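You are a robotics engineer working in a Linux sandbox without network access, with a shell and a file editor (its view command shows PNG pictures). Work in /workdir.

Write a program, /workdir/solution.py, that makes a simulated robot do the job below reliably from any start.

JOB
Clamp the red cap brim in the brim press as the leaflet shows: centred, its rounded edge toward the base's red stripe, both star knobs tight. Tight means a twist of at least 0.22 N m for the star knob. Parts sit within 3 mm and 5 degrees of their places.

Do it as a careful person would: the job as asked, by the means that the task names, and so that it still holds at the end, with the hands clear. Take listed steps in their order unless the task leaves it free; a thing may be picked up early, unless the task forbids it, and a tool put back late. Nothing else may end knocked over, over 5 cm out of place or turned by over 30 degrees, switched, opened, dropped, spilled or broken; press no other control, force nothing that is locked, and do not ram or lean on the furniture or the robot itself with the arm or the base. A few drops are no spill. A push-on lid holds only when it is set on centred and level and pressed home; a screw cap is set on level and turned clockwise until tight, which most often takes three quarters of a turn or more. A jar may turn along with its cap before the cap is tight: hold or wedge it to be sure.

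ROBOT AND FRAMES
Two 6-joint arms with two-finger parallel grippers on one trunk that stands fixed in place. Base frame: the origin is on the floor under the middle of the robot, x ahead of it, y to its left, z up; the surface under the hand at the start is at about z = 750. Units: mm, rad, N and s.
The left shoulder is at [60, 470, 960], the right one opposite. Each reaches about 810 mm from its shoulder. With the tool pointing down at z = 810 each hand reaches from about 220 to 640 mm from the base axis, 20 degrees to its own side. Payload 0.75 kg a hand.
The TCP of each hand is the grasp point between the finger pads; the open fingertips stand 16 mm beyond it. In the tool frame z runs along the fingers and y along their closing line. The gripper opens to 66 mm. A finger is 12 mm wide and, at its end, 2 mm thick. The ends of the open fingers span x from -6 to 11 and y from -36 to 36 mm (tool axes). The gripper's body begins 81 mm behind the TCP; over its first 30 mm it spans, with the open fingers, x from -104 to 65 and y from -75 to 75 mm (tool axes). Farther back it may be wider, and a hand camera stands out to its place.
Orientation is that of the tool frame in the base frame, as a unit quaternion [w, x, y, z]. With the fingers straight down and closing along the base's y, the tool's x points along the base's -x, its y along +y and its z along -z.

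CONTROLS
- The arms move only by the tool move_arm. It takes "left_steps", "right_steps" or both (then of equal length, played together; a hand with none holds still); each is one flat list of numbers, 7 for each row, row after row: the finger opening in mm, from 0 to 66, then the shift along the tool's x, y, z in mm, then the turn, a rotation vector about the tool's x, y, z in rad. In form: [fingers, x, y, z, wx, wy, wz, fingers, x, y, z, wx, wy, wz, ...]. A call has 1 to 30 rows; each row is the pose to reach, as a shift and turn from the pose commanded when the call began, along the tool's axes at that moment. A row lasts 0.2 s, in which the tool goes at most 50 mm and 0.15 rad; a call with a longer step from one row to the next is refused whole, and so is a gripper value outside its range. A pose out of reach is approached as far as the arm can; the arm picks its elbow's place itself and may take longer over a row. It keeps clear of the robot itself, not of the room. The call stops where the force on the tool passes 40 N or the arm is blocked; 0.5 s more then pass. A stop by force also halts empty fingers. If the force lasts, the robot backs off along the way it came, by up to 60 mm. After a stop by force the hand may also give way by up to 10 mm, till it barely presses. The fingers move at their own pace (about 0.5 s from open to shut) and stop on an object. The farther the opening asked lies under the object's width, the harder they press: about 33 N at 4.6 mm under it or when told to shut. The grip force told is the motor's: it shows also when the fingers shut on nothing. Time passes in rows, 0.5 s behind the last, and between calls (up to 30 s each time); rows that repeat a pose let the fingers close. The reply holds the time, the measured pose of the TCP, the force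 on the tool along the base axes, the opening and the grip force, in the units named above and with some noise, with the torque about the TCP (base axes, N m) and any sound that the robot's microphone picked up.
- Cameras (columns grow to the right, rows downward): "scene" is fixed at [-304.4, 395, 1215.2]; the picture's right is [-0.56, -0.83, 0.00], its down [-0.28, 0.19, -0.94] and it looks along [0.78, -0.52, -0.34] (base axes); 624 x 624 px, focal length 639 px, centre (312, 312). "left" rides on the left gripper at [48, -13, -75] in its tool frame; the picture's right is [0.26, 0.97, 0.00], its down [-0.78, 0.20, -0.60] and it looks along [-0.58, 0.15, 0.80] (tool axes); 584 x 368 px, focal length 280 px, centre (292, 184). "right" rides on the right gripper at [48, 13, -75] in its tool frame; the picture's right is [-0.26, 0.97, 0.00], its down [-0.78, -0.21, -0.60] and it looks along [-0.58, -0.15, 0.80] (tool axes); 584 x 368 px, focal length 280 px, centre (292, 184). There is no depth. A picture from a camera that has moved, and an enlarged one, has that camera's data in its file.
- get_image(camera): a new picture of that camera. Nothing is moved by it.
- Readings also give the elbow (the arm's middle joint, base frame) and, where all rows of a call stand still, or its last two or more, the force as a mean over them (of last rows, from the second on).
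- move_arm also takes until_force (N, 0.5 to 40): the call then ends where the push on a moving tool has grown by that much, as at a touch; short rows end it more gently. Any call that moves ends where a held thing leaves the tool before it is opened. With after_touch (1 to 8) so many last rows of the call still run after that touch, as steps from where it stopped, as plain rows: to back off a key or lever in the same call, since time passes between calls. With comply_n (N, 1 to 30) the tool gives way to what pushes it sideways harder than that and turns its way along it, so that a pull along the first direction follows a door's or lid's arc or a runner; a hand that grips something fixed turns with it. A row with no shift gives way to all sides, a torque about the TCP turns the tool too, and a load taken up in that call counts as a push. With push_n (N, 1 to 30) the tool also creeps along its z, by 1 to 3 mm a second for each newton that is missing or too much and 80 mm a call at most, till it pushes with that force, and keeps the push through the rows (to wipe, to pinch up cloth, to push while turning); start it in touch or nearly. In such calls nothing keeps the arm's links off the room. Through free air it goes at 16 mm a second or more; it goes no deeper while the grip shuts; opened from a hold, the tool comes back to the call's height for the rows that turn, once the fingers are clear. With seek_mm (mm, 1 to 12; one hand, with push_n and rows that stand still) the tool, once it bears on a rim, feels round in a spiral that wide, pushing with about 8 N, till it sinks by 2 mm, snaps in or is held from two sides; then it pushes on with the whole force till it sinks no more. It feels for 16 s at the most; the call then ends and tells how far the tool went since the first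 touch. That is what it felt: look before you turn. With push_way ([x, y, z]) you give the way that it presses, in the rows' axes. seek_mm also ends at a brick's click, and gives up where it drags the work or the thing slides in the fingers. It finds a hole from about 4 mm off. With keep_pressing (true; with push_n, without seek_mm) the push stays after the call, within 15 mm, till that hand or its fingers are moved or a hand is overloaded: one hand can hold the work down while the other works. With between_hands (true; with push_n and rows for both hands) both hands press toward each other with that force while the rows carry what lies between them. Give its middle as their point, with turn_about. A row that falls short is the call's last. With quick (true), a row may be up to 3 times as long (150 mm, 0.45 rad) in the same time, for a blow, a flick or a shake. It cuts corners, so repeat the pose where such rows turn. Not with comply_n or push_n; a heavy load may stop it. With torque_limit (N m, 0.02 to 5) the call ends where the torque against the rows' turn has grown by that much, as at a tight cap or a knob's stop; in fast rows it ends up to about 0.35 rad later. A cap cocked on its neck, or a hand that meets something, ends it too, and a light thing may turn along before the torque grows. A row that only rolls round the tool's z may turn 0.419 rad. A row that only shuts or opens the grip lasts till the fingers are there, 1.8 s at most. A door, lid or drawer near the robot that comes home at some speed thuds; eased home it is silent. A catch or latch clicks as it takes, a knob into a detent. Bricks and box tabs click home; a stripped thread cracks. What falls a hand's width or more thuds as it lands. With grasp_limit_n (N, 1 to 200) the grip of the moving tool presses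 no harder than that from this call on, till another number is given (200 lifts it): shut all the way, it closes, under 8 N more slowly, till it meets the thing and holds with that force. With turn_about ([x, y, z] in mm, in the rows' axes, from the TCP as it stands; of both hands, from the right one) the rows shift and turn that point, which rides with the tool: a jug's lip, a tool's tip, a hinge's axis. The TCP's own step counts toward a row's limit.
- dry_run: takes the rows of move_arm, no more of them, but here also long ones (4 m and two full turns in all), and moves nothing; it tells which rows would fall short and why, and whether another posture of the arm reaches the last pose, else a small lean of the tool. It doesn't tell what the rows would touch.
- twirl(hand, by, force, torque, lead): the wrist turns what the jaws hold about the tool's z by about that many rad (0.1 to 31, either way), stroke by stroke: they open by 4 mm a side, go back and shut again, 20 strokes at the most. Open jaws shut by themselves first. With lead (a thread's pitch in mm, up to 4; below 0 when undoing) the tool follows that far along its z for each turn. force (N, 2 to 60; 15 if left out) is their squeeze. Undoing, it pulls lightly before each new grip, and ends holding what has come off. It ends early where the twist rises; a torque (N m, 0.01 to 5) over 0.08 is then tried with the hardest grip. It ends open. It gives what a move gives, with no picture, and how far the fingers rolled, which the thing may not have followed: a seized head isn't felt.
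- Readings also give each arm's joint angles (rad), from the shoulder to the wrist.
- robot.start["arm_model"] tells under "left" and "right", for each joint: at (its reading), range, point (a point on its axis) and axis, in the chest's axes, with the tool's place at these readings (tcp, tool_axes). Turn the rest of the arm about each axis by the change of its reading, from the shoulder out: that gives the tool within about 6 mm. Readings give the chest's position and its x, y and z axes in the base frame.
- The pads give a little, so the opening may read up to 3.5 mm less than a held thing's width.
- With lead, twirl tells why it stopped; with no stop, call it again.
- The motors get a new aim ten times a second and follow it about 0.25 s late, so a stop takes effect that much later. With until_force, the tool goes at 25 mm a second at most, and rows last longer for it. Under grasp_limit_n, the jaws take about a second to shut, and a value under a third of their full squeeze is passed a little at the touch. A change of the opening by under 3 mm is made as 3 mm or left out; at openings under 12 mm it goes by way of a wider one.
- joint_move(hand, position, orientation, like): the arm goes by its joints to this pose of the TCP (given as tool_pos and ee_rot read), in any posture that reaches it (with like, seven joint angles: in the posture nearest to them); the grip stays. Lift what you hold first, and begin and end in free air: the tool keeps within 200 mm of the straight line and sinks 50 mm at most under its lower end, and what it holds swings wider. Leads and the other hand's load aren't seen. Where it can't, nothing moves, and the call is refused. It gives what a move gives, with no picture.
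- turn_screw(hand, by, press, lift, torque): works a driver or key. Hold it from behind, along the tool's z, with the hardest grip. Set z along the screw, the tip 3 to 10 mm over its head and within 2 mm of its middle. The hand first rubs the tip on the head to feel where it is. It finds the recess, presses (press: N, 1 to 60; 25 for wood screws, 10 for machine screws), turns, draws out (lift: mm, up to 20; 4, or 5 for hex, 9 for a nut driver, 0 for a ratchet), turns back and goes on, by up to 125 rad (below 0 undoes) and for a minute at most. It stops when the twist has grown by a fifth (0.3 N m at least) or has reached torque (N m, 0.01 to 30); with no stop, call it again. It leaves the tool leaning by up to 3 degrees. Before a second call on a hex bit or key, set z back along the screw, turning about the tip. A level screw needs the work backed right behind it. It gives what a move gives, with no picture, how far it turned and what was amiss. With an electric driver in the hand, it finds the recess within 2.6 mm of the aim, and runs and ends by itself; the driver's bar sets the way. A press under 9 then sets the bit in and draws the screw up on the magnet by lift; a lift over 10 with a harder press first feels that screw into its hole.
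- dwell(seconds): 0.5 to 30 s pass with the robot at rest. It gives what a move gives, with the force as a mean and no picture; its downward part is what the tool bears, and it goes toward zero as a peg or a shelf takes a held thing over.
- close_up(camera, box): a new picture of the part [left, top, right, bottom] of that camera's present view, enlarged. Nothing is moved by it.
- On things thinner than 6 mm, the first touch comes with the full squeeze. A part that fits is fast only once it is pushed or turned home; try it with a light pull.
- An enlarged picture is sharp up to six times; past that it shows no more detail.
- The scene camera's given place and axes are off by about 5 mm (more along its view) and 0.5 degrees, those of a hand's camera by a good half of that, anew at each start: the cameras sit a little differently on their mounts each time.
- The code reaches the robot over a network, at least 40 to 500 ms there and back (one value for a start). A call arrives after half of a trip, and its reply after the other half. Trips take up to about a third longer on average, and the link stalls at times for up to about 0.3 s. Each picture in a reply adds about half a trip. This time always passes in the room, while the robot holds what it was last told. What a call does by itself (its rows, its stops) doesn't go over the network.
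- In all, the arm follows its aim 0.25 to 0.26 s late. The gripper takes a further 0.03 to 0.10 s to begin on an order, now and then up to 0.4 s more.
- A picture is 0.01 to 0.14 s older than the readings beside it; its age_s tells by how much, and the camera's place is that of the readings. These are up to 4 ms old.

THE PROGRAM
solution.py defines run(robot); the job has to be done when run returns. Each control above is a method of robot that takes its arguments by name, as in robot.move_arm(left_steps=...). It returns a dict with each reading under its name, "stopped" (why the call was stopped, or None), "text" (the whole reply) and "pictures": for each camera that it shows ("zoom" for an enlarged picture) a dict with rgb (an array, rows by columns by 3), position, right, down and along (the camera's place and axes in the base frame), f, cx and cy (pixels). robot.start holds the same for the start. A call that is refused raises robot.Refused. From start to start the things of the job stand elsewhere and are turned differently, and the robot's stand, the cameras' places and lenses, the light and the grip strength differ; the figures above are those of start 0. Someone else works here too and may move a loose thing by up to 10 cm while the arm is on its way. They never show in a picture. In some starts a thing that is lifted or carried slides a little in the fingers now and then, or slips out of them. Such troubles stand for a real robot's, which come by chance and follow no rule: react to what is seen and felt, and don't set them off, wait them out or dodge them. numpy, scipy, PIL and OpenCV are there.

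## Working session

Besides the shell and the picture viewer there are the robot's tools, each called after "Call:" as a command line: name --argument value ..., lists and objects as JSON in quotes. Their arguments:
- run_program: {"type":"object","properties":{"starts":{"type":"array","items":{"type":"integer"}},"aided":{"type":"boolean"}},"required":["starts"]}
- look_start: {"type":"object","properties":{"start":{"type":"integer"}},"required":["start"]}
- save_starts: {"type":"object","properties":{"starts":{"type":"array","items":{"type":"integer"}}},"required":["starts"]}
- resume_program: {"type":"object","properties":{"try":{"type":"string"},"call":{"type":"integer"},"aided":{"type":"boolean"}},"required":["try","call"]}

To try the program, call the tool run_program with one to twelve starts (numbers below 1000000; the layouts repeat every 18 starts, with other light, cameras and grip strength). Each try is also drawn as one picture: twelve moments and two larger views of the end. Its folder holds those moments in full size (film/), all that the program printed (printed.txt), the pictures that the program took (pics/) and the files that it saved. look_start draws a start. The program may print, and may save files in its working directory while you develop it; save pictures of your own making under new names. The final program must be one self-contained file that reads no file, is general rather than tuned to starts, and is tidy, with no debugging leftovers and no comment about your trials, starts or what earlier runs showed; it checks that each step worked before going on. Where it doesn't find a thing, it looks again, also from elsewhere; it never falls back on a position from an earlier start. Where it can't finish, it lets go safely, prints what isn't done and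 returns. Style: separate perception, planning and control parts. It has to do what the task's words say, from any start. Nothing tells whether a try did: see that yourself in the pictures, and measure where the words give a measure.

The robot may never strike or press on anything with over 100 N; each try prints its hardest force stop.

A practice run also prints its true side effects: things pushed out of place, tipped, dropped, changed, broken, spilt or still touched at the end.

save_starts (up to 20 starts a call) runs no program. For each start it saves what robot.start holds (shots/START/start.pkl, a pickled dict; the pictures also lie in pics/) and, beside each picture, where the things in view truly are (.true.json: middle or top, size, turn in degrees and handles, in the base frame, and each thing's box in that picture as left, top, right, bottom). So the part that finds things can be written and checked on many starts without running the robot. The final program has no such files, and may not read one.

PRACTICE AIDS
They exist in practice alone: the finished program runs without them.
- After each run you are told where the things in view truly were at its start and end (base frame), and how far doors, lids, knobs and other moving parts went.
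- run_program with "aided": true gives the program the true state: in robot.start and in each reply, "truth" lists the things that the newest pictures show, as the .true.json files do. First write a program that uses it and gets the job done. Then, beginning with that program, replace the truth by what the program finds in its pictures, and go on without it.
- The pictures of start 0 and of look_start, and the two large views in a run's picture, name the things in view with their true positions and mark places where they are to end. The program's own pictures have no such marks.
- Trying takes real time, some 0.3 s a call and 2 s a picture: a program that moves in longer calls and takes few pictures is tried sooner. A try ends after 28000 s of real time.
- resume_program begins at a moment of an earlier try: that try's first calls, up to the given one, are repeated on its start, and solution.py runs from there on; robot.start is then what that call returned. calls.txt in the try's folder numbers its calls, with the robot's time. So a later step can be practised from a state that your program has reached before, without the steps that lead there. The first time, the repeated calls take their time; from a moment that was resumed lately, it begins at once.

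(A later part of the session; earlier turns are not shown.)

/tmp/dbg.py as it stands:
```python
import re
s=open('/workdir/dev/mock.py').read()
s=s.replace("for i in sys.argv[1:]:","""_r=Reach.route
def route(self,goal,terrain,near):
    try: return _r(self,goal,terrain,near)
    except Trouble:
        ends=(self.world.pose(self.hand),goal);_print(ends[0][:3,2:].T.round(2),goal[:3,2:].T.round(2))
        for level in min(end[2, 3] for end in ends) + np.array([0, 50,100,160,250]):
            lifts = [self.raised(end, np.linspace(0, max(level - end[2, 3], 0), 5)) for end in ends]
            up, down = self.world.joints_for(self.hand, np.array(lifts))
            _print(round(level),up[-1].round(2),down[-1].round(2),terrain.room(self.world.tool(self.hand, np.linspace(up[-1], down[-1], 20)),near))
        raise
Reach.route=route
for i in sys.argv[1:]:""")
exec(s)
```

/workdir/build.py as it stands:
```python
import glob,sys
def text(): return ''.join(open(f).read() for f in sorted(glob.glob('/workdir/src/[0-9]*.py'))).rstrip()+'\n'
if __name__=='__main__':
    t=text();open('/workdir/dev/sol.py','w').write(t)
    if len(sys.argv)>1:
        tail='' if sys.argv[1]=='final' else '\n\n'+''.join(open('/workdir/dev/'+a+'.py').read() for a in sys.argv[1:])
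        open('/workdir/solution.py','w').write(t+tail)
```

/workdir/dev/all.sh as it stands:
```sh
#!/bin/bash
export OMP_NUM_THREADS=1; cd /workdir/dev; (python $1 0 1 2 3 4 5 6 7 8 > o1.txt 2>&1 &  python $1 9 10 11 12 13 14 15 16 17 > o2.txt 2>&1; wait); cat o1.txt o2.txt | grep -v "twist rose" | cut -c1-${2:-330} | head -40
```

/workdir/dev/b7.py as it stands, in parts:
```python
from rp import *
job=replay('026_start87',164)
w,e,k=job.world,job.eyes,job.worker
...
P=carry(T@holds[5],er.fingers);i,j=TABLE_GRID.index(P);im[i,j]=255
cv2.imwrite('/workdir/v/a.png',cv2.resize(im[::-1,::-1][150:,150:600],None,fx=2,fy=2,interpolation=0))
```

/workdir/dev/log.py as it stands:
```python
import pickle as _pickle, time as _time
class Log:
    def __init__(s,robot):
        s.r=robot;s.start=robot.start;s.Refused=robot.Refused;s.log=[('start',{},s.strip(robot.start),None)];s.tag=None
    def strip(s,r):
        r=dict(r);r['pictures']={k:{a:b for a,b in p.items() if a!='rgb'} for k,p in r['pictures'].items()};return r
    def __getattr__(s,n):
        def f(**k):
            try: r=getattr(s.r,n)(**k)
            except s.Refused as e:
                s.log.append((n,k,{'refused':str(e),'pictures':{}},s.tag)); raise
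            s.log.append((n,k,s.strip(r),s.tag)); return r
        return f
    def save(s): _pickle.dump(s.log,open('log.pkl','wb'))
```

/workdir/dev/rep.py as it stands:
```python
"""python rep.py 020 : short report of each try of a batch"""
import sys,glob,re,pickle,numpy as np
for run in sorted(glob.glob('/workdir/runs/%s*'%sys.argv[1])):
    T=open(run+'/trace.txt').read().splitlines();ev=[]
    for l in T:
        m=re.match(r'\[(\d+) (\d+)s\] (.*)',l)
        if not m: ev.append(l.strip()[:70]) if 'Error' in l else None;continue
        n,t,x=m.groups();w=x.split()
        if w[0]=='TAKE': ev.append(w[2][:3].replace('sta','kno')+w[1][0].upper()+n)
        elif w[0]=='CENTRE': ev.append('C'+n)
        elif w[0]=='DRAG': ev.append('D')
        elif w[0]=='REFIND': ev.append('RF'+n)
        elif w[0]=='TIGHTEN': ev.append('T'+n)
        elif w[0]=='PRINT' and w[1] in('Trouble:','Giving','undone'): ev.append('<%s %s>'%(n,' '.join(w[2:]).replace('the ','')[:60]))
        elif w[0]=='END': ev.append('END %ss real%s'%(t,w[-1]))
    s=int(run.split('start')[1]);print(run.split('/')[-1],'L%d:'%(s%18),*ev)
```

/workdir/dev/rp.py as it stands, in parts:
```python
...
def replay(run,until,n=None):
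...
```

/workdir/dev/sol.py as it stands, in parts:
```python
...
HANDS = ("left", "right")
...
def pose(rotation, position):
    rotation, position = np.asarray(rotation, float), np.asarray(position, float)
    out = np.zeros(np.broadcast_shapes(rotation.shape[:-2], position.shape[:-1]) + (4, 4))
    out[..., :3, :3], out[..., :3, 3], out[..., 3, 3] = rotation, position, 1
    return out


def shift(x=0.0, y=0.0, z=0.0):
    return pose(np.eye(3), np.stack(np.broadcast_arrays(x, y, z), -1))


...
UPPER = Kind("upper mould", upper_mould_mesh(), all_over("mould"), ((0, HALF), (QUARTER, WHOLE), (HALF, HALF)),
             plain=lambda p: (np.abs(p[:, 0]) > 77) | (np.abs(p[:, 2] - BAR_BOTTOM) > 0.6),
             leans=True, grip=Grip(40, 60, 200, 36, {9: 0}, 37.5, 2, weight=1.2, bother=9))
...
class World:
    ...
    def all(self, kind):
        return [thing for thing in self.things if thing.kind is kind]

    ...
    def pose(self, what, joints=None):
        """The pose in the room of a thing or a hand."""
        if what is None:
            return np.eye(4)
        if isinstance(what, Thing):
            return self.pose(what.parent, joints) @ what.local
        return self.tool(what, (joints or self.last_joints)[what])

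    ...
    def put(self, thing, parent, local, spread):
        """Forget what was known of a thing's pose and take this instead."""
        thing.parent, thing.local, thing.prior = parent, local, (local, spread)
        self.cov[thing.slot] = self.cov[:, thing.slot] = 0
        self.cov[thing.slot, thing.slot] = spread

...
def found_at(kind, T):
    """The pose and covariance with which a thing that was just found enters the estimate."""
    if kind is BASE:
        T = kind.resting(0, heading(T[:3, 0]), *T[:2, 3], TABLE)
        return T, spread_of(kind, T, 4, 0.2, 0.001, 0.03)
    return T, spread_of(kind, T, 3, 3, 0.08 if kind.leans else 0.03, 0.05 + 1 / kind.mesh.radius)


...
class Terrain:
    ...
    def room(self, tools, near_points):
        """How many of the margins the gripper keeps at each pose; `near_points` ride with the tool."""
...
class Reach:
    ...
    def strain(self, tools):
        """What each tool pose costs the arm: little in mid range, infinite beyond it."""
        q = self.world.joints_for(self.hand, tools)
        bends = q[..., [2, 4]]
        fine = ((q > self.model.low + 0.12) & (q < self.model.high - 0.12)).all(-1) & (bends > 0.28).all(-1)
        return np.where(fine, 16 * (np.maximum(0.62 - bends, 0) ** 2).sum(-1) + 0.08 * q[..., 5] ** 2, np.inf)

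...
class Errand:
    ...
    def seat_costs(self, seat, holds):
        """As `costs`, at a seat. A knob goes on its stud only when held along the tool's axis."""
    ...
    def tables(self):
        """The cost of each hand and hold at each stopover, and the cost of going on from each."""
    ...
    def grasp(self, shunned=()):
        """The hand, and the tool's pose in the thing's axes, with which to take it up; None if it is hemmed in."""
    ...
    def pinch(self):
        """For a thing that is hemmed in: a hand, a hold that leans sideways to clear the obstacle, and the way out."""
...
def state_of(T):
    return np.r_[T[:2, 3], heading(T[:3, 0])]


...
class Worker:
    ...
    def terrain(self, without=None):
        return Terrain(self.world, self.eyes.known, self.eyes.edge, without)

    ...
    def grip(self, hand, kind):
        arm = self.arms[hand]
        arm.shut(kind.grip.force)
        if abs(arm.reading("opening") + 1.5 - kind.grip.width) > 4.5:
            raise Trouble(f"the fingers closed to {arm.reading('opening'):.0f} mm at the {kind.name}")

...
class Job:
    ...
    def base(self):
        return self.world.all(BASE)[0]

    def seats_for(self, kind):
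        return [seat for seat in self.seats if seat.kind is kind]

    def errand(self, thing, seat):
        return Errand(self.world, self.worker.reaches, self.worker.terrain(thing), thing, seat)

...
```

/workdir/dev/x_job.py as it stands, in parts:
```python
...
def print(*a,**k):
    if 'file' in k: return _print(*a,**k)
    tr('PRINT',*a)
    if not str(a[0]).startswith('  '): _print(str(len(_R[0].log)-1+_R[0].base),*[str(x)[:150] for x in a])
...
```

```bash
cd /workdir && time dev/all.sh mock.py 260
```

```text
0 Dr lowL7 briL7 sleR0 sleR0 uppR0 wasR0 wasR0 knoR0 T0.3 knoR0 T0.3 | 119 calls 67 pics 255s cpu 19s
1 Dr Dr lowL7 briL15 sleR7 sleR44 uppR0 wasR0 wasR0 knoR0 T0.3 knoR0 T0.3 | 127 calls 69 pics 284s cpu 24s
2 Dl Dl lowL7 briL0 sleR29 sleR0 uppR7 wasR29 wasR0 knoR7* knoL0 T0.3 knoR0 T0.3 | 138 calls 74 pics 299s cpu 26s
3 Dl Dl lowL0 briL0 sleR7 sleL30 uppR22 wasR0 wasL15 knoR0 T0.2 knoR25* knoL29* knoL0 T0.2 | 157 calls 79 pics 384s cpu 32s
4 Dl Dl lowL7 briL0 sleR14 sleL22 uppR7 wasR0 wasL15 knoR0 T0.2 knoR0* knoL14* knoL0 T0.2 | 150 calls 79 pics 343s cpu 31s
5 Dr Dl Dl lowL0 briL0 sleR0 sleR0 uppR0 wasR0 wasR0 knoR0 T0.1 knoR0 T0.4 | 134 calls 71 pics 288s cpu 17s
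6 Dr lowL7 briL7 sleR0 sleR7 uppR0 wasR0 wasR7 knoR0 T0.2 knoR45* knoR0 T0.1 | 129 calls 72 pics 279s cpu 24s
7 Dl Dl Dl lowL0 briL0 sleR0 sleR29 uppR14 wasR7 wasR22 knoR0 T0.4 knoR52* knoR10* knoR22* knoL0 T0.4 | 164 calls 86 pics 375s cpu 33s
8 Dr Dr Dr lowL14 briL15 sleR0 sleR45 uppR0 wasR0 wasR7 knoR0 T0.2 knoR45* knoR10* knoR22* knoR0 T0.4 | 161 calls 86 pics 363s cpu 38s
9 Dl lowL0 briL0 sleR0 sleR7 uppR0 wasR0 wasR0 knoR0 T0.3 knoR0 T0.3 | 119 calls 67 pics 257s cpu 17s
10 Dl Dl Dl lowL0 briL0 sleR0 sleR37* sleL0 uppR22 wasR0 wasL29 knoR0 T0.2 knoL29* knoL0 T0.3 | 163 calls 81 pics 388s cpu 34s
11 incomplete
12 Dl Dl lowL0 briL0 sleR0 sleR30 uppR7 wasR0 wasR22 knoR0 T0.1 knoR7* knoL0 T0.2 | 140 calls 74 pics 321s cpu 25s
13 Dl lowL0 briL0 sleR0 sleR0 uppR0 wasR0 wasR0 knoR0 T0.2 knoR0 T0.4 | 119 calls 67 pics 263s cpu 17s
14 Dl Dr lowL0 briL0 sleR0 sleR30 uppR7 wasR0 wasR29 knoR0 T0.3 knoR25* knoR22* knoL0 T0.2 | 146 calls 79 pics 336s cpu 29s
15 Dl Dl lowL0 briL0 sleR29 sleR45 uppL14 wasR29 wasR0 knoR7* knoL0 T0.2 knoR0 T0.4 | 150 calls 76 pics 363s cpu 25s
16 Dl Dl lowL0 briL0 sleR0 sleR22 uppR7 wasR0 wasR14 knoR0 T0.2 knoR7* knoL0 T0.1 | 139 calls 74 pics 313s cpu 24s
17 lowL0 briL0 sleR0* sleL0 sleR0 uppR22 wasL29 wasR0 knoL0 T0.2 knoR0 T0.2 | 130 calls 70 pics 304s cpu 25s
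real	4m3.632s
user	7m3.919s
sys	0m10.356s
```

```bash
cd /workdir/dev && cat rp.py && cat > b8.py <<'E'
from rp import *
job=replay('026_start87',164)
w,e,k=job.world,job.eyes,job.worker
u=w.all(UPPER)[0];seat=job.seats_for(UPPER)[0];er=job.errand(u,seat)
T=w.pose(u);print(T.round(2),'edge',e.edge)
print(er.grasp())
hand,local,step=er.pinch()
print(hand,(T@local).round(2),step, er.terrain.room((T@local)[None],er.fingers))
print('strain',k.reaches[hand].strain(T@local), k.reaches[hand].strain(shift(*step)@T@local))
w.put(u,None,*found_at(UPPER,shift(*step)@T))
er=job.errand(u,seat);print(er.grasp())
E
OMP_NUM_THREADS=1 timeout 550 python b8.py 2>&1 | tail -30
```

```text
"""replay(run, until): the job as it stood when call `until` was about to be made (logged replies, from the last checkpoint)"""
from dv import *
import sol
KINDS={k.name:k for k in (BASE,BRIM_BOARD,CLAMP_BOARD,LEAFLET,LOWER,UPPER,BRIM,SLEEVE,WASHER,KNOB)}
class Halt(BaseException): pass
class Replay:
    class Refused(Exception): pass
    def __init__(s,log,i,until): s.log,s.i,s.until=log,i,until;s.start=s.reply(0)
    def reply(s,i):
        r=dict(s.log[i][2]);r['pictures']={c:dict(p,rgb=rgb(p)) for c,p in r['pictures'].items()};return r
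    def __getattr__(s,n):
        def f(**k):
            s.i+=1
            if s.i>=s.until or s.i>=len(s.log): raise Halt
            if s.log[s.i][0]!=n: print('DIVERGED at',s.i,n,s.log[s.i][0]);raise Halt
            if 'refused' in s.log[s.i][2]: raise s.Refused(s.log[s.i][2]['refused'])
            return s.reply(s.i)
        return f
_look=Eyes.look
def look(s,c):
    v=_look(s,c);v.n=s.link.robot.i;VIEWS[v.n]=v;return v
Eyes.look=look;VIEWS={}
def checkpoint(run,n,until=10**6):
    run=glob.glob('/workdir/runs/'+run)[0];log=load(run)
    cks={int(f.split('ck_')[1].split('_')[0]):f for f in sorted(glob.glob(run+'/ck_*'),reverse=True)};k=max([k for k in cks if k<=n],default=0)
    robot=Replay(log,k,until)
    if not k: return Job(robot),''
    class U(pickle.Unpickler):
        def persistent_load(s,i): return robot if i=='robot' else getattr(sol,i[4:]) if i[:4]=='cls:' else KINDS.get(i)
    return U(open(cks[k],'rb')).load(),cks[k]
def replay(run,until,n=None):
    job,f=checkpoint(run,until-1 if n is None else n,until)
    if f: job.survey=lambda:None
    if f and 'place_base' not in f:
        first=[True];pb=job.place_base
        job.place_base=lambda:(first.pop() if first else pb())
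    try: job.work()
    except (Halt,Trouble): pass
    return job
def fit_picture(eyes,v,t,scale=2):
    """matched rim points green, unmatched red"""
    f=eyes.measure(v,t);o=Outline(t.kind,f.pose,Sight(v,np.eye(4),eyes.sight(v,t).solids),700);o.keep(v.is_free(o.pixels));o.place(f.pose)
    slack=max(1,.25*np.median(o.scale));miss,clear=v.edges_near(o.pixels,o.normals,slack)
    im=cv2.resize((255*(v.rgb/np.quantile(v.rgb,.98)).clip(0,1)**.8).astype('uint8'),None,fx=scale,fy=scale,interpolation=cv2.INTER_CUBIC)
    for p,r,m,c in zip((o.pixels+.5)*scale,o.rim,miss,clear):
        if r: cv2.circle(im,(int(p[0]),int(p[1])),1,(255,0,0) if c==0 else (0,255,0) if abs(m)<.9*slack else (255,255,0) if m>0 else (0,120,255),-1)
    print(t.kind.name,f.points,round(f.match,2),'faint',v.faint);return im
   miss upper mould [-86.7 165.8 -34.4] [  0.8   2.9 -35.9]
[[   0.09   -1.      0.    220.29]
 [   0.99    0.09    0.05 -125.44]
 [  -0.05   -0.      1.    754.27]
 [   0.      0.      0.      1.  ]] edge 182.0
None
right [[  -0.09   -0.93   -0.34  222.7 ]
 [  -0.99    0.1    -0.02 -120.56]
 [   0.05    0.34   -0.94  795.71]
 [   0.      0.      0.      1.  ]] [24.9  -2.24] [3]
strain 0.04340919711233525 0.047089077535103274
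('right', array([[-1.,  0.,  0.,  3.],
       [ 0.,  1.,  0.,  0.],
       [-0.,  0., -1., 45.],
       [ 0.,  0.,  0.,  1.]]))
```

```bash
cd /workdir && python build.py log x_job
```

```text
(no output)
```

Call:
run_program --starts '[91,92,102,105,93,98,100]' --aided true

```text
start 91: the program ran to its end; ended at 1180 s after 464 calls; force stops 0; side effects: none; picture: runs/027_start91/film.png
truly, at the start (base frame, mm): press base middle [411.0, -74.0, 796.0], turned -178.0 degrees; lower mould middle [391.0, 305.0, 780.0], turned 178.0 degrees; cap brim middle [505.0, 201.0, 788.0], turned -92.0 degrees; upper mould middle [465.0, -345.0, 780.0], turned 0.0 degrees; stop sleeve middle [621.0, -249.0, 777.0], turned 126.0 degrees; washer middle [445.0, -225.0, 769.0], turned -90.0 degrees; stop sleeve middle [640.0, -197.0, 760.0], turned 79.0 degrees; washer middle [445.0, -280.0, 769.0], turned -90.0 degrees; star knob middle [561.0, -186.0, 763.0], turned -73.0 degrees; star knob middle [365.0, -280.0, 771.0], turned -90.0 degrees; brim board middle [445.0, 204.0, 777.0], turned -92.0 degrees; clamp board middle [465.0, -285.0, 761.0], turned -90.0 degrees; cap brush middle [559.0, -478.0, 766.0], turned -62.0 degrees
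truly, at the end (base frame, mm): press base middle [399.0, -65.0, 796.0], turned 143.0 degrees; lower mould middle [399.0, -65.0, 789.0], turned 143.0 degrees; cap brim middle [396.0, -69.0, 798.0], turned 143.0 degrees; upper mould middle [399.0, -65.0, 810.0], turned -37.0 degrees; stop sleeve middle [309.0, 2.0, 791.0], turned -169.0 degrees; washer middle [488.0, -132.0, 833.0], turned -22.0 degrees; stop sleeve middle [488.0, -132.0, 791.0], turned 21.0 degrees; washer middle [309.0, 2.0, 833.0], turned -84.0 degrees; star knob middle [488.0, -132.0, 847.0], turned -137.0 degrees; star knob middle [310.0, 3.0, 847.0], turned -92.0 degrees; box lid middle [613.0, 458.0, 850.0], turned -88.0 degrees; clamp board middle [465.0, -285.0, 761.0], turned -90.0 degrees; baseball cap middle [644.0, 455.0, 824.0], its own corners [[515.0, 534.0, 788.0], [515.0, 391.0, 777.0], [723.0, 380.0, 810.0], [720.0, 516.0, 832.0]], 71% lying open; baseball cap middle [622.0, 464.0, 799.0], its own corners [[473.0, 530.0, 765.0], [483.0, 380.0, 763.0], [693.0, 388.0, 765.0], [750.0, 557.0, 812.0]], 68% lying open; baseball cap middle [619.0, 464.0, 796.0], its own corners [[483.0, 536.0, 756.0], [489.0, 382.0, 756.0], [697.0, 403.0, 764.0], [698.0, 539.0, 766.0]], 70% lying open; cap brush middle [559.0, -478.0, 766.0], turned -62.0 degrees
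truly, parts that move: lint roller roll turns from 0 (shut) to 360 (open) degrees: 0 at the start, 0 to 0 on the way, 0 at the end
464 undone []

start 92: the program ran to its end; ended at 1063 s after 462 calls; force stops 0; side effects: none; picture: runs/027_start92/film.png
truly, at the start (base frame, mm): press base middle [397.0, 67.0, 796.0], turned -19.0 degrees; lower mould middle [280.0, 342.0, 783.0], turned 96.0 degrees; cap brim middle [477.0, 322.0, 788.0], turned -79.0 degrees; upper mould middle [429.0, -222.0, 780.0], turned 3.0 degrees; stop sleeve middle [501.0, -128.0, 785.0], turned -119.0 degrees; washer middle [402.0, -103.0, 769.0], turned -87.0 degrees; stop sleeve middle [550.0, -163.0, 785.0], turned -174.0 degrees; washer middle [405.0, -158.0, 769.0], turned -87.0 degrees; star knob middle [347.0, -99.0, 771.0], turned 31.0 degrees; star knob middle [325.0, -162.0, 771.0], turned -87.0 degrees; brim board middle [418.0, 310.0, 777.0], turned -79.0 degrees; clamp board middle [425.0, -162.0, 761.0], turned -87.0 degrees; brim press leaflet middle [719.0, 98.0, 883.0], turned -87.0 degrees; cap brush middle [509.0, -378.0, 766.0], turned -62.0 degrees; box lid middle [563.0, 558.0, 850.0], turned -88.0 degrees
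truly, at the end (base frame, mm): press base middle [353.0, 25.0, 796.0], turned 32.0 degrees; lower mould middle [353.0, 24.0, 789.0], turned -148.0 degrees; cap brim middle [351.0, 28.0, 798.0], turned 32.0 degrees; upper mould middle [353.0, 25.0, 810.0], turned 32.0 degrees; stop sleeve middle [447.0, 84.0, 791.0], turned -147.0 degrees; washer middle [448.0, 83.0, 833.0], turned -118.0 degrees; stop sleeve middle [258.0, -34.0, 791.0], turned -128.0 degrees; washer middle [258.0, -35.0, 833.0], turned -85.0 degrees; star knob middle [448.0, 84.0, 847.0], turned 21.0 degrees; star knob middle [257.0, -34.0, 847.0], turned -57.0 degrees; box lid middle [563.0, 558.0, 850.0], turned -88.0 degrees; brim board middle [418.0, 310.0, 777.0], turned -79.0 degrees; cap brush middle [509.0, -378.0, 766.0], turned -62.0 degrees; baseball cap middle [594.0, 555.0, 824.0], its own corners [[465.0, 634.0, 788.0], [465.0, 491.0, 777.0], [673.0, 480.0, 810.0], [670.0, 616.0, 832.0]], 71% lying open; lint roller roll middle [522.0, -557.0, 776.0], turned to 0.0 degrees (shut 0.0, open 360.0); baseball cap middle [572.0, 564.0, 799.0], its own corners [[423.0, 630.0, 765.0], [433.0, 480.0, 763.0], [643.0, 488.0, 765.0], [700.0, 657.0, 812.0]], 68% lying open
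truly, parts that move: lint roller roll turns from 0 (shut) to 360 (open) degrees: 0 at the start, 0 to 0 on the way, 0 at the end
462 undone []

start 102: the program ran to its end; ended at 1033 s after 472 calls; force stops 0; side effects: none; picture: runs/027_start102/film.png
truly, at the start (base frame, mm): press base middle [386.0, 123.0, 796.0], turned -169.0 degrees; lower mould middle [292.0, 339.0, 783.0], turned 61.0 degrees; cap brim middle [486.0, 315.0, 788.0], turned -91.0 degrees; upper mould middle [415.0, -245.0, 780.0], turned 0.0 degrees; stop sleeve middle [445.0, -133.0, 785.0], turned 157.0 degrees; washer middle [395.0, -125.0, 769.0], turned -90.0 degrees; stop sleeve middle [574.0, -182.0, 777.0], turned -124.0 degrees; washer middle [395.0, -180.0, 769.0], turned -90.0 degrees; star knob middle [541.0, -126.0, 771.0], turned 68.0 degrees; star knob middle [343.0, -87.0, 763.0], turned -48.0 degrees; clamp board middle [415.0, -185.0, 761.0], turned -90.0 degrees; brim board middle [426.0, 316.0, 777.0], turned -91.0 degrees; cap brush middle [509.0, -378.0, 766.0], turned -62.0 degrees
truly, at the end (base frame, mm): press base middle [358.0, 31.0, 796.0], turned -159.0 degrees; lower mould middle [358.0, 30.0, 789.0], turned -159.0 degrees; cap brim middle [359.0, 28.0, 798.0], turned -159.0 degrees; upper mould middle [359.0, 31.0, 810.0], turned 21.0 degrees; stop sleeve middle [253.0, -9.0, 791.0], turned 177.0 degrees; washer middle [463.0, 70.0, 833.0], turned -40.0 degrees; washer middle [253.0, -9.0, 833.0], turned -10.0 degrees; star knob middle [462.0, 71.0, 847.0], turned 83.0 degrees; star knob middle [253.0, -9.0, 847.0], turned 102.0 degrees; box lid middle [563.0, 558.0, 850.0], turned -88.0 degrees; brim board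 middle [426.0, 316.0, 777.0], turned -91.0 degrees; baseball cap middle [594.0, 554.0, 824.0], its own corners [[465.0, 634.0, 788.0], [465.0, 491.0, 777.0], [673.0, 480.0, 810.0], [670.0, 616.0, 832.0]], 71% lying open; cap brush middle [509.0, -378.0, 766.0], turned -62.0 degrees; baseball cap middle [572.0, 564.0, 799.0], its own corners [[423.0, 630.0, 765.0], [433.0, 480.0, 763.0], [643.0, 488.0, 765.0], [700.0, 657.0, 812.0]], 68% lying open; lint roller roll middle [522.0, -557.0, 776.0], turned to 0.0 degrees (shut 0.0, open 360.0); baseball cap middle [569.0, 564.0, 796.0], its own corners [[433.0, 636.0, 756.0], [439.0, 482.0, 756.0], [647.0, 503.0, 764.0], [648.0, 638.0, 766.0]], 70% lying open
truly, parts that move: lint roller roll turns from 0 (shut) to 360 (open) degrees: 0 at the start, 0 to 0 on the way, 0 at the end
472 undone []

start 105: the program ran to its end; ended at 418 s after 177 calls; force stops 0; side effects: none; picture: runs/027_start105/film.png
truly, at the start (base frame, mm): press base middle [397.0, 23.0, 796.0], turned -174.0 degrees; lower mould middle [265.0, 253.0, 783.0], turned 61.0 degrees; cap brim middle [413.0, 301.0, 788.0], turned -92.0 degrees; upper mould middle [217.0, -126.0, 776.0], turned 85.0 degrees; stop sleeve middle [513.0, -69.0, 760.0], turned 172.0 degrees; washer middle [345.0, -125.0, 769.0], turned -90.0 degrees; stop sleeve middle [397.0, -141.0, 785.0], turned -134.0 degrees; washer middle [345.0, -180.0, 769.0], turned -90.0 degrees; star knob middle [274.0, -161.0, 771.0], turned -162.0 degrees; star knob middle [353.0, -258.0, 771.0], turned -148.0 degrees; clamp board middle [365.0, -185.0, 761.0], turned -90.0 degrees; cap brush middle [459.0, -378.0, 766.0], turned -62.0 degrees; brim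 board middle [353.0, 304.0, 777.0], turned -92.0 degrees
truly, at the end (base frame, mm): press base middle [313.0, 36.0, 796.0], turned 121.0 degrees; lower mould middle [313.0, 36.0, 789.0], turned 121.0 degrees; cap brim middle [309.0, 34.0, 798.0], turned 121.0 degrees; upper mould middle [217.0, -127.0, 776.0], turned 85.0 degrees; stop sleeve middle [461.0, -32.0, 760.0], turned -137.0 degrees; washer middle [345.0, -126.0, 769.0], turned -90.0 degrees; stop sleeve middle [255.0, 132.0, 791.0], turned -57.0 degrees; washer middle [345.0, -181.0, 769.0], turned -90.0 degrees; star knob middle [274.0, -162.0, 771.0], turned -162.0 degrees; star knob middle [353.0, -259.0, 771.0], turned -148.0 degrees; box lid middle [513.0, 558.0, 850.0], turned -88.0 degrees; brim board middle [353.0, 304.0, 777.0], turned -92.0 degrees; cap brush middle [459.0, -378.0, 766.0], turned -62.0 degrees; lint roller roll middle [472.0, -557.0, 776.0], turned to 0.0 degrees (shut 0.0, open 360.0); storage box middle [513.0, 558.0, 800.0], turned -88.0 degrees; lint roller middle [465.0, -608.0, 776.0], turned 82.0 degrees
truly, parts that move: lint roller roll turns from 0 (shut) to 360 (open) degrees: 0 at the start, 0 to 0 on the way, 0 at the end
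153 Trouble: the right arm was stopped: stopped in row 6 (right hand): the held thing left the tool; the commanded pose is now the measured one.
162 Trouble: no hand can bring the sleeve to its place.
168 Trouble: no hand can bring the sleeve to its place.
174 Trouble: no hand can bring the sleeve to its place.
174 Giving up: the sleeve would not go to its place
177 undone ['sleeve', 'upper mould', 'washer', 'washer', 'star knob', 'star knob']

start 93: the program ran to its end; ended at 612 s after 246 calls; force stops 0; side effects: none; picture: runs/027_start93/film.png
truly, at the start (base frame, mm): press base middle [473.0, 55.0, 796.0], turned 180.0 degrees; lower mould middle [364.0, 341.0, 783.0], turned -132.0 degrees; cap brim middle [529.0, 365.0, 788.0], turned -85.0 degrees; upper mould middle [426.0, -175.0, 780.0], turned 4.0 degrees; stop sleeve middle [518.0, -91.0, 785.0], turned -66.0 degrees; washer middle [397.0, -57.0, 769.0], turned -86.0 degrees; stop sleeve middle [448.0, -83.0, 785.0], turned -64.0 degrees; washer middle [401.0, -112.0, 769.0], turned -86.0 degrees; star knob middle [585.0, -58.0, 765.0], turned 6.0 degrees; star knob middle [315.0, -47.0, 771.0], turned -87.0 degrees; clamp board middle [422.0, -116.0, 761.0], turned -86.0 degrees; brim board middle [470.0, 360.0, 777.0], turned -85.0 degrees; cap brush middle [559.0, -328.0, 766.0], turned -62.0 degrees; brim press leaflet middle [783.0, 126.0, 883.0], turned -85.0 degrees
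truly, at the end (base frame, mm): press base middle [473.0, 126.0, 796.0], turned -138.0 degrees; lower mould middle [472.0, 126.0, 789.0], turned -138.0 degrees; cap brim middle [476.0, 122.0, 798.0], turned -138.0 degrees; upper mould middle [426.0, -175.0, 780.0], turned 4.0 degrees; stop sleeve middle [390.0, 51.0, 791.0], turned -24.0 degrees; washer middle [397.0, -57.0, 769.0], turned -86.0 degrees; stop sleeve middle [556.0, 201.0, 791.0], turned -97.0 degrees; washer middle [401.0, -112.0, 769.0], turned -86.0 degrees; star knob middle [585.0, -58.0, 765.0], turned 6.0 degrees; star knob middle [315.0, -47.0, 771.0], turned -87.0 degrees; brim board middle [469.0, 360.0, 777.0], turned -85.0 degrees; lint roller roll middle [572.0, -507.0, 776.0], turned to 0.0 degrees (shut 0.0, open 360.0); box lid middle [613.0, 608.0, 850.0], turned -88.0 degrees; cap brush middle [559.0, -328.0, 766.0], turned -62.0 degrees; lint roller middle [565.0, -558.0, 776.0], turned 82.0 degrees
truly, parts that move: lint roller roll turns from 0 (shut) to 360 (open) degrees: 0 at the start, 0 to 0 on the way, 0 at the end
132 Trouble: the left arm was stopped: stopped in row 6 (left hand): the held thing left the tool; the commanded pose is now the measured one.
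135 Trouble: the brim is not where it should be.
229 Trouble: no hand can bring the upper mould to its place.
237 Trouble: no hand can bring the upper mould to its place.
243 Trouble: no hand can bring the upper mould to its place.
243 Giving up: the upper mould would not go to its place
246 undone ['upper mould', 'washer', 'washer', 'star knob', 'star knob']

start 98: the program ran to its end; ended at 1214 s after 568 calls; force stops 0; side effects: none; picture: runs/027_start98/film.png
truly, at the start (base frame, mm): press base middle [494.0, -26.0, 796.0], turned -165.0 degrees; lower mould middle [340.0, 217.0, 783.0], turned -44.0 degrees; cap brim middle [520.0, 207.0, 788.0], turned -88.0 degrees; upper mould middle [471.0, -334.0, 780.0], turned -4.0 degrees; stop sleeve middle [596.0, -155.0, 760.0], turned 178.0 degrees; washer middle [459.0, -213.0, 769.0], turned -94.0 degrees; stop sleeve middle [307.0, -199.0, 777.0], turned 9.0 degrees; washer middle [455.0, -268.0, 769.0], turned -94.0 degrees; star knob middle [379.0, -208.0, 771.0], turned -94.0 degrees; star knob middle [676.0, -285.0, 763.0], turned 13.0 degrees; brim board middle [460.0, 205.0, 777.0], turned -88.0 degrees; clamp board middle [475.0, -274.0, 761.0], turned -94.0 degrees; cap brush middle [559.0, -478.0, 766.0], turned -62.0 degrees
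truly, at the end (base frame, mm): press base middle [403.0, -55.0, 796.0], turned 145.0 degrees; lower mould middle [403.0, -56.0, 789.0], turned -35.0 degrees; cap brim middle [401.0, -59.0, 798.0], turned 145.0 degrees; upper mould middle [404.0, -56.0, 810.0], turned 145.0 degrees; stop sleeve middle [312.0, 10.0, 791.0], turned -42.0 degrees; washer middle [494.0, -120.0, 833.0], turned -105.0 degrees; stop sleeve middle [495.0, -120.0, 791.0], turned -41.0 degrees; washer middle [312.0, 10.0, 833.0], turned 6.0 degrees; star knob middle [495.0, -120.0, 847.0], turned -13.0 degrees; star knob middle [312.0, 10.0, 847.0], turned 31.0 degrees; box lid middle [613.0, 458.0, 850.0], turned -88.0 degrees; baseball cap middle [644.0, 454.0, 824.0], its own corners [[515.0, 534.0, 788.0], [515.0, 391.0, 777.0], [723.0, 380.0, 810.0], [720.0, 516.0, 832.0]], 71% lying open; baseball cap middle [622.0, 464.0, 799.0], its own corners [[473.0, 530.0, 765.0], [483.0, 380.0, 763.0], [693.0, 388.0, 765.0], [750.0, 557.0, 812.0]], 68% lying open; clamp board middle [475.0, -274.0, 761.0], turned -94.0 degrees; baseball cap middle [619.0, 464.0, 796.0], its own corners [[483.0, 536.0, 756.0], [489.0, 382.0, 756.0], [697.0, 403.0, 764.0], [698.0, 538.0, 766.0]], 70% lying open; cap brush middle [559.0, -478.0, 766.0], turned -62.0 degrees
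truly, parts that move: lint roller roll turns from 0 (shut) to 360 (open) degrees: 0 at the start, 0 to 0 on the way, 0 at the end; spray bottle trigger turns from 0 (shut) to 20 (open) degrees: -0 at the start, -0 to -0 on the way, -0 at the end
146 Trouble: the sleeve is not where it should be.
568 undone ['lower mould']

start 100: the program ran to its end; ended at 1399 s after 575 calls; force stops 0; side effects: none; picture: runs/027_start100/film.png
truly, at the start (base frame, mm): press base middle [447.0, 76.0, 796.0], turned 152.0 degrees; lower mould middle [384.0, 285.0, 783.0], turned 45.0 degrees; cap brim middle [530.0, 312.0, 788.0], turned -96.0 degrees; upper mould middle [446.0, -223.0, 780.0], turned 4.0 degrees; stop sleeve middle [379.0, -107.0, 785.0], turned -73.0 degrees; washer middle [419.0, -104.0, 769.0], turned -86.0 degrees; stop sleeve middle [615.0, -96.0, 760.0], turned 94.0 degrees; washer middle [422.0, -159.0, 769.0], turned -86.0 degrees; star knob middle [316.0, -107.0, 771.0], turned 16.0 degrees; star knob middle [342.0, -164.0, 771.0], turned -86.0 degrees; brim board middle [470.0, 319.0, 777.0], turned -96.0 degrees; clamp board middle [443.0, -163.0, 761.0], turned -86.0 degrees; brim press leaflet middle [780.0, 121.0, 883.0], turned -78.0 degrees; box lid middle [613.0, 558.0, 850.0], turned -88.0 degrees; baseball cap middle [644.0, 554.0, 824.0], its own corners [[515.0, 634.0, 788.0], [515.0, 491.0, 777.0], [723.0, 480.0, 810.0], [720.0, 616.0, 832.0]], 71% lying open; baseball cap middle [622.0, 564.0, 799.0], its own corners [[473.0, 630.0, 765.0], [483.0, 480.0, 763.0], [693.0, 488.0, 765.0], [750.0, 657.0, 812.0]], 68% lying open
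truly, at the end (base frame, mm): press base middle [403.0, 73.0, 796.0], turned -139.0 degrees; lower mould middle [402.0, 72.0, 789.0], turned 41.0 degrees; cap brim middle [405.0, 70.0, 798.0], turned -139.0 degrees; upper mould middle [402.0, 72.0, 810.0], turned 40.0 degrees; stop sleeve middle [319.0, 0.0, 791.0], turned -18.0 degrees; washer middle [319.0, 0.0, 833.0], turned -65.0 degrees; stop sleeve middle [487.0, 146.0, 791.0], turned 128.0 degrees; washer middle [487.0, 146.0, 833.0], turned 85.0 degrees; star knob middle [318.0, -1.0, 847.0], turned -90.0 degrees; star knob middle [487.0, 146.0, 847.0], turned -59.0 degrees; brim board middle [470.0, 319.0, 777.0], turned -96.0 degrees; box lid middle [613.0, 558.0, 850.0], turned -88.0 degrees; cap brush middle [559.0, -378.0, 766.0], turned -62.0 degrees; lint roller roll middle [572.0, -557.0, 776.0], turned to 0.0 degrees (shut 0.0, open 360.0); baseball cap middle [644.0, 554.0, 824.0], its own corners [[515.0, 634.0, 788.0], [515.0, 491.0, 777.0], [723.0, 480.0, 810.0], [720.0, 616.0, 832.0]], 71% lying open
truly, parts that move: lint roller roll turns from 0 (shut) to 360 (open) degrees: 0 at the start, 0 to 0 on the way, 0 at the end
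255 Trouble: the fingers closed to 0 mm at the washer.
575 undone []
```

```bash
cd /workdir && python dev/rep.py 027; awk -F'[][ ]' '$2>=20 && $2<=70' runs/027_start93/trace.txt | grep -v " see " | cut -c1-170 | head -60
```

```text
027_start100 L10: D RF54 D RF76 D RF94 mouL100 lefB116 rigS135 rigS152 lefS166 mouU187 rigW214 rigW230 lefW248 <255 fingers closed to 0 mm at washer.> RF264 lefW323 knoS338 T357 knoS438 knoS453 T478 <575 []> END 1398s real3254
027_start102 L12: D RF54 D RF73 mouL79 lefB94 rigS113 rigS130 mouU156 C176 rigW188 lefW203 knoS219 T238 knoS313 knoS328 knoS344 knoS358 T380 <472 []> END 1033s real2716
027_start105 L15: D RF56 D RF83 mouL89 lefB108 rigS127 rigS144 <153 right arm was stopped: stopped in row 6 (right hand): held t> RF155 <162 no hand can bring sleeve to its place.> <168 no hand can bring sleeve to its place.> <174 no hand can bring sleeve to its place.> <174 up: sleeve would not go to its place> <177 ['sleeve', 'upper mould', 'washer', 'washer', 'star knob', '> END 418s real855
027_start91 L1: D RF55 D RF74 mouL81 mouL96 lefB130 rigS151 rigS167 rigS181 mouU201 rigW221 rigW236 knoS251 T269 knoS350 T373 <464 []> END 1180s real2884
027_start92 L2: D RF55 D RF74 D RF96 mouL103 lefB124 rigS144 rigS161 mouU182 rigW203 rigW218 knoS233 knoS247 T266 knoS345 T371 <462 []> END 1063s real2610
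027_start93 L3: D RF56 D RF79 D RF104 mouL110 lefB125 <132 left arm was stopped: stopped in row 6 (left hand): held thi> <135 brim is not where it should be.> RF138 lefB169 rigS189 lefS207 <229 no hand can bring upper mould to its place.> <237 no hand can bring upper mould to its place.> <243 no hand can bring upper mould to its place.> <243 up: upper mould would not go to its place> <246 ['upper mould', 'washer', 'washer', 'star knob', 'star knob'> END 612s real1210
027_start98 L8: D RF57 D RF78 D RF99 mouL106 lefB122 rigS142 <146 sleeve is not where it should be.> RF147 rigS154 rigS170 mouU190 C234 rigW246 rigW261 knoS276 knoS290 knoS304 knoS318 T336 knoS415 C438 C450 C462 T474 <568 ['lower mould']> END 1214s real2980
[21 50s]   at right [ 448.2 -230.6 1004.4] miss [-1.8 -0.6 -5.6] tilt 28 F [2.3, 2.1, 3.1] op 66.0
[23 61s]   at right [ 450.  -111.7 1008.4] miss [ 0.  -1.7 -1.6] tilt 28 F [-6.3, -6.6, -1.8] op 66.0
[25 66s]   at right [ 380.5 -170.4 1009.1] miss [ 0.5 -0.4 -0.9] tilt 15 F [-6.0, -8.3, -2.8] op 66.0
[27 69s]   at right [ 310.2  -51.  1010.2] miss [ 0.2 -1.   0.2] tilt 15 F [-4.2, -9.5, -2.5] op 66.0
[29 74s]   at right [ 520.1  -48.9 1009.9] miss [ 0.1  1.1 -0.1] tilt 29 F [11.5, 11.0, 2.9] op 66.0
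[31 79s]   at right [ 300.1 -440.3 1112.5] miss [ 0.1 -0.3  2.5] tilt 0 F [5.0, 1.8, 2.5] op 66.0
[32 83s]   at left [ 449.3  289.7 1008.8] miss [-0.7 -0.3 -1.2] tilt 29 F [-8.4, 6.4, -2.7] op 66.0
[34 85s]   at left [ 380.8  349.  1010.7] miss [ 0.8 -1.   0.7] tilt 28 F [6.2, -4.0, 0.9] op 66.0
[36 93s]   at left [ 520.4  230.8 1008.8] miss [ 0.4  0.8 -1.2] tilt 28 F [-9.8, 2.9, -3.2] op 66.0
[38 96s]   at left [ 520.2  349.2 1009.4] miss [ 0.2 -0.8 -0.6] tilt 29 F [8.4, -1.8, 1.7] op 66.0
[39 96s] cand press base 74@[473, 54, 796] 6@[184, -81, 797]
[39 96s] cand brim 93@[530, 366, 787]
[39 96s] cand lower mould 95@[364, 341, 783] 14@[717, 147, 776]
[39 96s] cand upper mould 70@[425, -178, 781] 30@[458, -175, 783]
[39 96s] cand star knob 76@[314, -48, 771] 66@[586, -60, 766] 16@[697, -401, 767]
[39 96s] cand sleeve 83@[518, -93, 786] 79@[448, -84, 786] 28@[401, -116, 788]
[39 96s] cand washer 94@[397, -59, 771] 92@[401, -114, 771] 59@[690, 36, 758]
[39 96s] PLACE_BASE
[39 96s] DRAG press base left  112.0 [0.0, 120.0]
[40 131s]   at left [362.9  54.3 914.5] miss [ 0.  -0.4 -1.7] tilt 0 F [-6.5, 8.6, -1.3] op 36.1
[42 134s]   at left [363.9  56.3 850. ] miss [ 1.   0.9 -0.3] tilt 0 F [-1.1, 0.6, 2.0] op 36.1
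[44 138s]   at left [363.3  56.  797.3] miss [0.4 0.2 1.2] tilt 0 F [0.8, -0.1, 2.4] op 36.1
[56 155s]   at left [359.6 176.1 865.2] miss [-1.3  1.2 -1.2] tilt 0 F [-0.3, 0.5, -4.5] op 36.3
[56 155s] REFIND press base 
[57 159s]   at left [449.1 111.4 917.8] miss [-0.9  0.8 -2.2] tilt 28 F [-9.1, 6.3, -0.9] op 66.0
[59 165s]   at left [379.4 170.5 920.1] miss [-0.6 -0.1  0.1] tilt 29 F [5.5, -5.2, -0.1] op 66.0
[61 169s]   at left [520.  170.6 920.6] miss [0.  0.  0.6] tilt 15 F [-0.5, -0.3, -3.8] op 66.0
[62 169s] cand press base 78@[462, 123, 797] 8@[423, 247, 796]
[62 169s] DRAG press base left  -112.0 [0.0, 144.0]
[63 181s]   at left [514.6  77.4 907.6] miss [-0.8 -0.5  0.1] tilt 23 F [-8.5, 8.7, -0.7] op 36.1
[65 185s]   at left [539.7  75.3 844.4] miss [-1.2  0.7 -1.8] tilt 23 F [-10.3, 8.2, 0.4] op 36.1
[67 188s]   at left [561.   72.9 794.6] miss [-1.3  0.7 -1.3] tilt 22 F [-10.5, 9.7, 1.6] op 36.1
```

```bash
cd /workdir && awk -F'[][ ]' '$2>=140 && $2<=175' runs/027_start105/trace.txt | cut -c1-170 | head -60; grep miss runs/027_start98/trace.txt | grep PRINT | tail -12
```

```text
[140 331s] see right 140 pres69 pres69 leaf98 B72 lowe79 lowe95 brim100 slee77
[141 334s]   at right [258.3 130.8 815.1] miss [ 0.7 -0.5 -0.4] tilt 23 F [-0.1, 0.3, 2.1] op 18.8
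[141 334s] LET_GO sleeve sleeve
[143 337s]   at right [256.6 131.  858.3] miss [-0.3  0.  -1.5] tilt 22 F [0.8, 0.9, -3.9] op 35.6
[144 337s] see right 144 pres75 pres69 leaf100 B67 lowe98 brim98 slee81
[144 337s] PRINT    miss sleeve [0.7 0.4 0.6] [-0.2 -0.4 -0.1]
[144 337s] FILL sleeve
[144 337s] PRINT    miss sleeve [-101.9  -99.3   -4.8] [60.2 66.3  4.5]
[144 337s] TAKE sleeve right 
[145 349s]   at right [514.9 -92.2 855.4] miss [ 0.9 -0.8 -0.4] tilt 38 F [1.1, 0.9, 2.7] op 39.5
[146 349s] see right 146 pres89 pres88 leaf100 B100 lowe68 lowe66 brim84 slee99
[147 352s]   at right [512.9 -92.2 805.2] miss [-1.  -0.2 -1.4] tilt 38 F [-0.8, -1.3, 2.8] op 39.5
[148 352s] see right 148 pres79 pres71 leaf100 B87 slee90
[149 355s]   at right [513.2 -92.6 765.9] miss [-0.4 -0.5 -0.1] tilt 38 F [-6.9, -2.9, 3.3] op 39.5
[151 358s]   at right [513.5 -92.3 814.1] miss [-0.7  0.2 -1.6] tilt 38 F [7.5, 4.3, -4.2] op 18.8
[152 358s] see right 152 pres77 pres78 leaf100 B86 slee92
[152 358s] SET_DOWN sleeve sleeve
[153 362s] PRINT Trouble: the right arm was stopped: stopped in row 6 (right hand): the held thing left the tool; the commanded pose is now the measured one.
[155 364s] REFIND sleeve 
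[157 367s]   at right [449.6 -49.7 919.3] miss [-0.5  0.6 -0.6] tilt 29 F [-6.7, -5.7, -0.9] op 66.1
[159 373s]   at right [ 449.5 -170.6  919.1] miss [-0.6 -0.3 -0.9] tilt 15 F [-8.1, -7.2, -0.4] op 66.1
[161 377s]   at right [ 519.6 -110.7  919.7] miss [-0.4 -0.5 -0.3] tilt 28 F [7.7, 7.7, -1.4] op 66.1
[162 377s] see right 158 pres76 pres75 leaf100 B50 uppe85 uppe84 lowe53 lowe50 brim88 wash70 wash82
[162 377s] see right 160 pres70 pres74 leaf100 B100 lowe90 brim97 star95 wash93
[162 377s] see right 162 pres77 pres79 leaf100 B97 lowe13 wash68 wash90
[162 377s] cand sleeve 79@[466, -29, 760] 17@[346, -108, 766]
[162 377s] see right 158 pres75 pres75 leaf100 B48 B100 uppe87 uppe85 lowe52 lowe52 brim85 slee91 wash65 wash84
[162 377s] see right 160 pres73 pres84 leaf100 B98 lowe100 brim97 slee79 star96 wash93
[162 377s] see right 162 pres82 pres78 leaf100 B97 slee83 wash68 wash95
[162 377s] PRINT    miss sleeve [  3. -86.  -5.] [ 21.1 -86.8  -2.2]
[162 377s] PRINT Trouble: no hand can bring the sleeve to its place.
[163 388s]   at right [ 519.4 -110.1  939.3] miss [-0.6  0.3 -0.7] tilt 28 F [0.6, 0.1, -4.0] op 66.1
[165 394s]   at right [449.5 -49.3 920. ] miss [-0.4  0.3 -0.1] tilt 17 F [-6.1, -7.2, -0.8] op 66.1
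[167 396s]   at right [379.5  11.6 919.4] miss [-0.5  0.9 -0.6] tilt 17 F [-3.7, -6.1, 0.0] op 66.1
[168 396s] see right 166 pres72 leaf79 brim97 slee95
[168 396s] see right 168 pres84 pres84 leaf78 B59 lowe13 brim92 slee96 slee98
[168 396s] PRINT    miss sleeve [  3.1 -85.9  -5. ] [ 21.3 -87.3  -2.1]
[168 396s] PRINT Trouble: no hand can bring the sleeve to its place.
[169 402s]   at right [379.1  10.3 938.7] miss [-0.6 -1.1 -1.3] tilt 17 F [1.1, 0.8, -5.0] op 66.1
[171 405s]   at right [380.2  10.4 920.2] miss [ 0.2 -0.2  0.2] tilt 17 F [1.0, 1.3, 2.5] op 66.1
[173 407s]   at right [450.8 -50.7 919.1] miss [ 0.9 -1.4 -0.9] tilt 17 F [7.4, 8.7, -1.0] op 66.1
[174 407s] see right 172 pres86 pres86 leaf76 B60 lowe7 brim93 slee97 slee95
[174 407s] see right 174 pres68 leaf79 brim100 slee97
[174 407s] PRINT    miss sleeve [-49.5 -97.6  -5.1] [-21.3  87.3  -1.9]
[174 407s] PRINT Trouble: no hand can bring the sleeve to its place.
[174 407s] PRINT Giving up: the sleeve would not go to its place
[175 414s]   at right [450.3 -51.8 938.9] miss [-0.5 -1.  -1.1] tilt 17 F [0.9, -0.6, -2.9] op 66.1
[474 1011s] PRINT    miss star knob [ 0.1 -0.1  7.5] [ 0.   0.5 -2.8]
[555 1182s] PRINT    miss brim [-0.9 -0.2  0.1] [ 0.4  0.1 -0.2]
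[560 1190s] PRINT    miss brim [-0.9  1.2  0.1] [ 2.  -0.4 -0.1]
[566 1205s] PRINT    miss lower mould [-50.5   1.6   0.7] [ 1.4  0.2 -2.2]
[566 1205s] PRINT    miss brim [-0.3  0.7  0.4] [ 1.1  0.1 -0.1]
[566 1205s] PRINT    miss sleeve [0.1 0.1 0.6] [ 0.3 -0.2 -0. ]
[566 1205s] PRINT    miss sleeve [-0.9  0.   0.5] [-0.   0.5 -0.4]
[566 1205s] PRINT    miss upper mould [-0.4  0.8 -0.3] [ 0.9  0.1 -0.1]
[566 1205s] PRINT    miss washer [0.4 0.1 1.3] [-1.1 -4.   0.2]
[566 1205s] PRINT    miss washer [-0.2 -0.2  0.9] [-0.7 -2.9  0.3]
[566 1205s] PRINT    miss star knob [ 0.2 -0.2  0.1] [-0.2  0.7  6.4]
[566 1205s] PRINT    miss star knob [ 0.2 -0.4  0.3] [-0.2  0.2  6.7]
```

```bash
cd /workdir/dev && cat > b9.py <<'E'
from rp import *
job=replay('027_start93',226)
w,e,k=job.world,job.eyes,job.worker
u=w.all(UPPER)[0];seat=job.seats_for(UPPER)[0];er=job.errand(u,seat)
T=w.pose(u);print(T.round(2),'edge',e.edge, state_of(job.base.local))
holds,fees=UPPER.grip.holds
for tw in UPPER.twins:
    tools=T@tw@holds
    print('room',er.terrain.room(tools,er.fingers))
    for h in HANDS: print(h,k.reaches[h].strain(tools).round(1))
print('seat',er.seat_costs(seat,holds).round(1))
print(len(er.stopovers), er.tables[0].round(1))
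H=er.terrain.heights
im=cv2.applyColorMap(((H-750)*2.2).clip(0,255).astype('uint8'),cv2.COLORMAP_JET)
im[er.terrain.free_radius>32]=255
cv2.imwrite('/workdir/v/a.png',cv2.resize(im[::-1,::-1][50:,50:700],None,fx=1.6,fy=1.6,interpolation=0))
E
OMP_NUM_THREADS=1 timeout 550 python b9.py 2>&1 | tail -30; awk -F'[][ ]' '$2>=62 && $2<=112' ../runs/027_start93/trace.txt | grep -E "DRAG|cand|FILL" | cut -c1-170
```

```text
   miss sleeve [268.7 138.9  -5.6] [0.1 0.4 3.2]
   miss sleeve [-0.6 -0.4 -0. ] [ 0.   0.  -0.2]
   miss brim [-0.1 -0.1  0.3] [ 0.  -0.2 -0.1]
[[   1.     -0.07    0.    425.28]
 [   0.07    1.     -0.02 -177.06]
 [  -0.      0.02    1.    758.39]
 [   0.      0.      0.      1.  ]] edge 248.0 [473.1  124.77  -2.41]
room [3 2 3 3 5 5 5 5 5 5 5]
left [inf inf inf inf inf inf inf inf inf inf inf]
right [0.  0.  0.  0.  0.  0.  0.  0.1 0.2 0.5 0.6]
room [5 5 5 5 5 5 5 5 3 2 3]
left [inf inf inf inf inf inf inf inf inf inf inf]
right [0.4 0.5 0.4 0.4 0.5 0.5 0.5 0.6 0.6 0.6 0.6]
seat [[[3.4 1.7 1.3 1.1 1.  0.9 1.  1.2 1.5 1.9 2.3]
  [3.4 1.7 1.3 1.  0.9 0.9 0.9 1.1 1.4 1.8 2.3]]

 [[inf inf inf inf inf inf inf inf inf inf inf]
  [inf inf inf inf inf inf inf inf inf inf inf]]]
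37 [[3.4 1.7 1.3 1.  0.9 0.9 0.9 1.1 1.4 1.8 2.3]
 [inf inf inf inf inf inf inf inf inf inf inf]]
[62 169s] cand press base 78@[462, 123, 797] 8@[423, 247, 796]
[62 169s] DRAG press base left  -112.0 [0.0, 144.0]
[85 220s] cand press base 68@[454, 204, 797] 12@[359, 287, 796]
[85 220s] DRAG press base left  112.0 [40.0, -151.0]
[110 274s] cand press base 73@[473, 125, 797] 5@[584, 142, 797]
[110 274s] FILL lower mould
```

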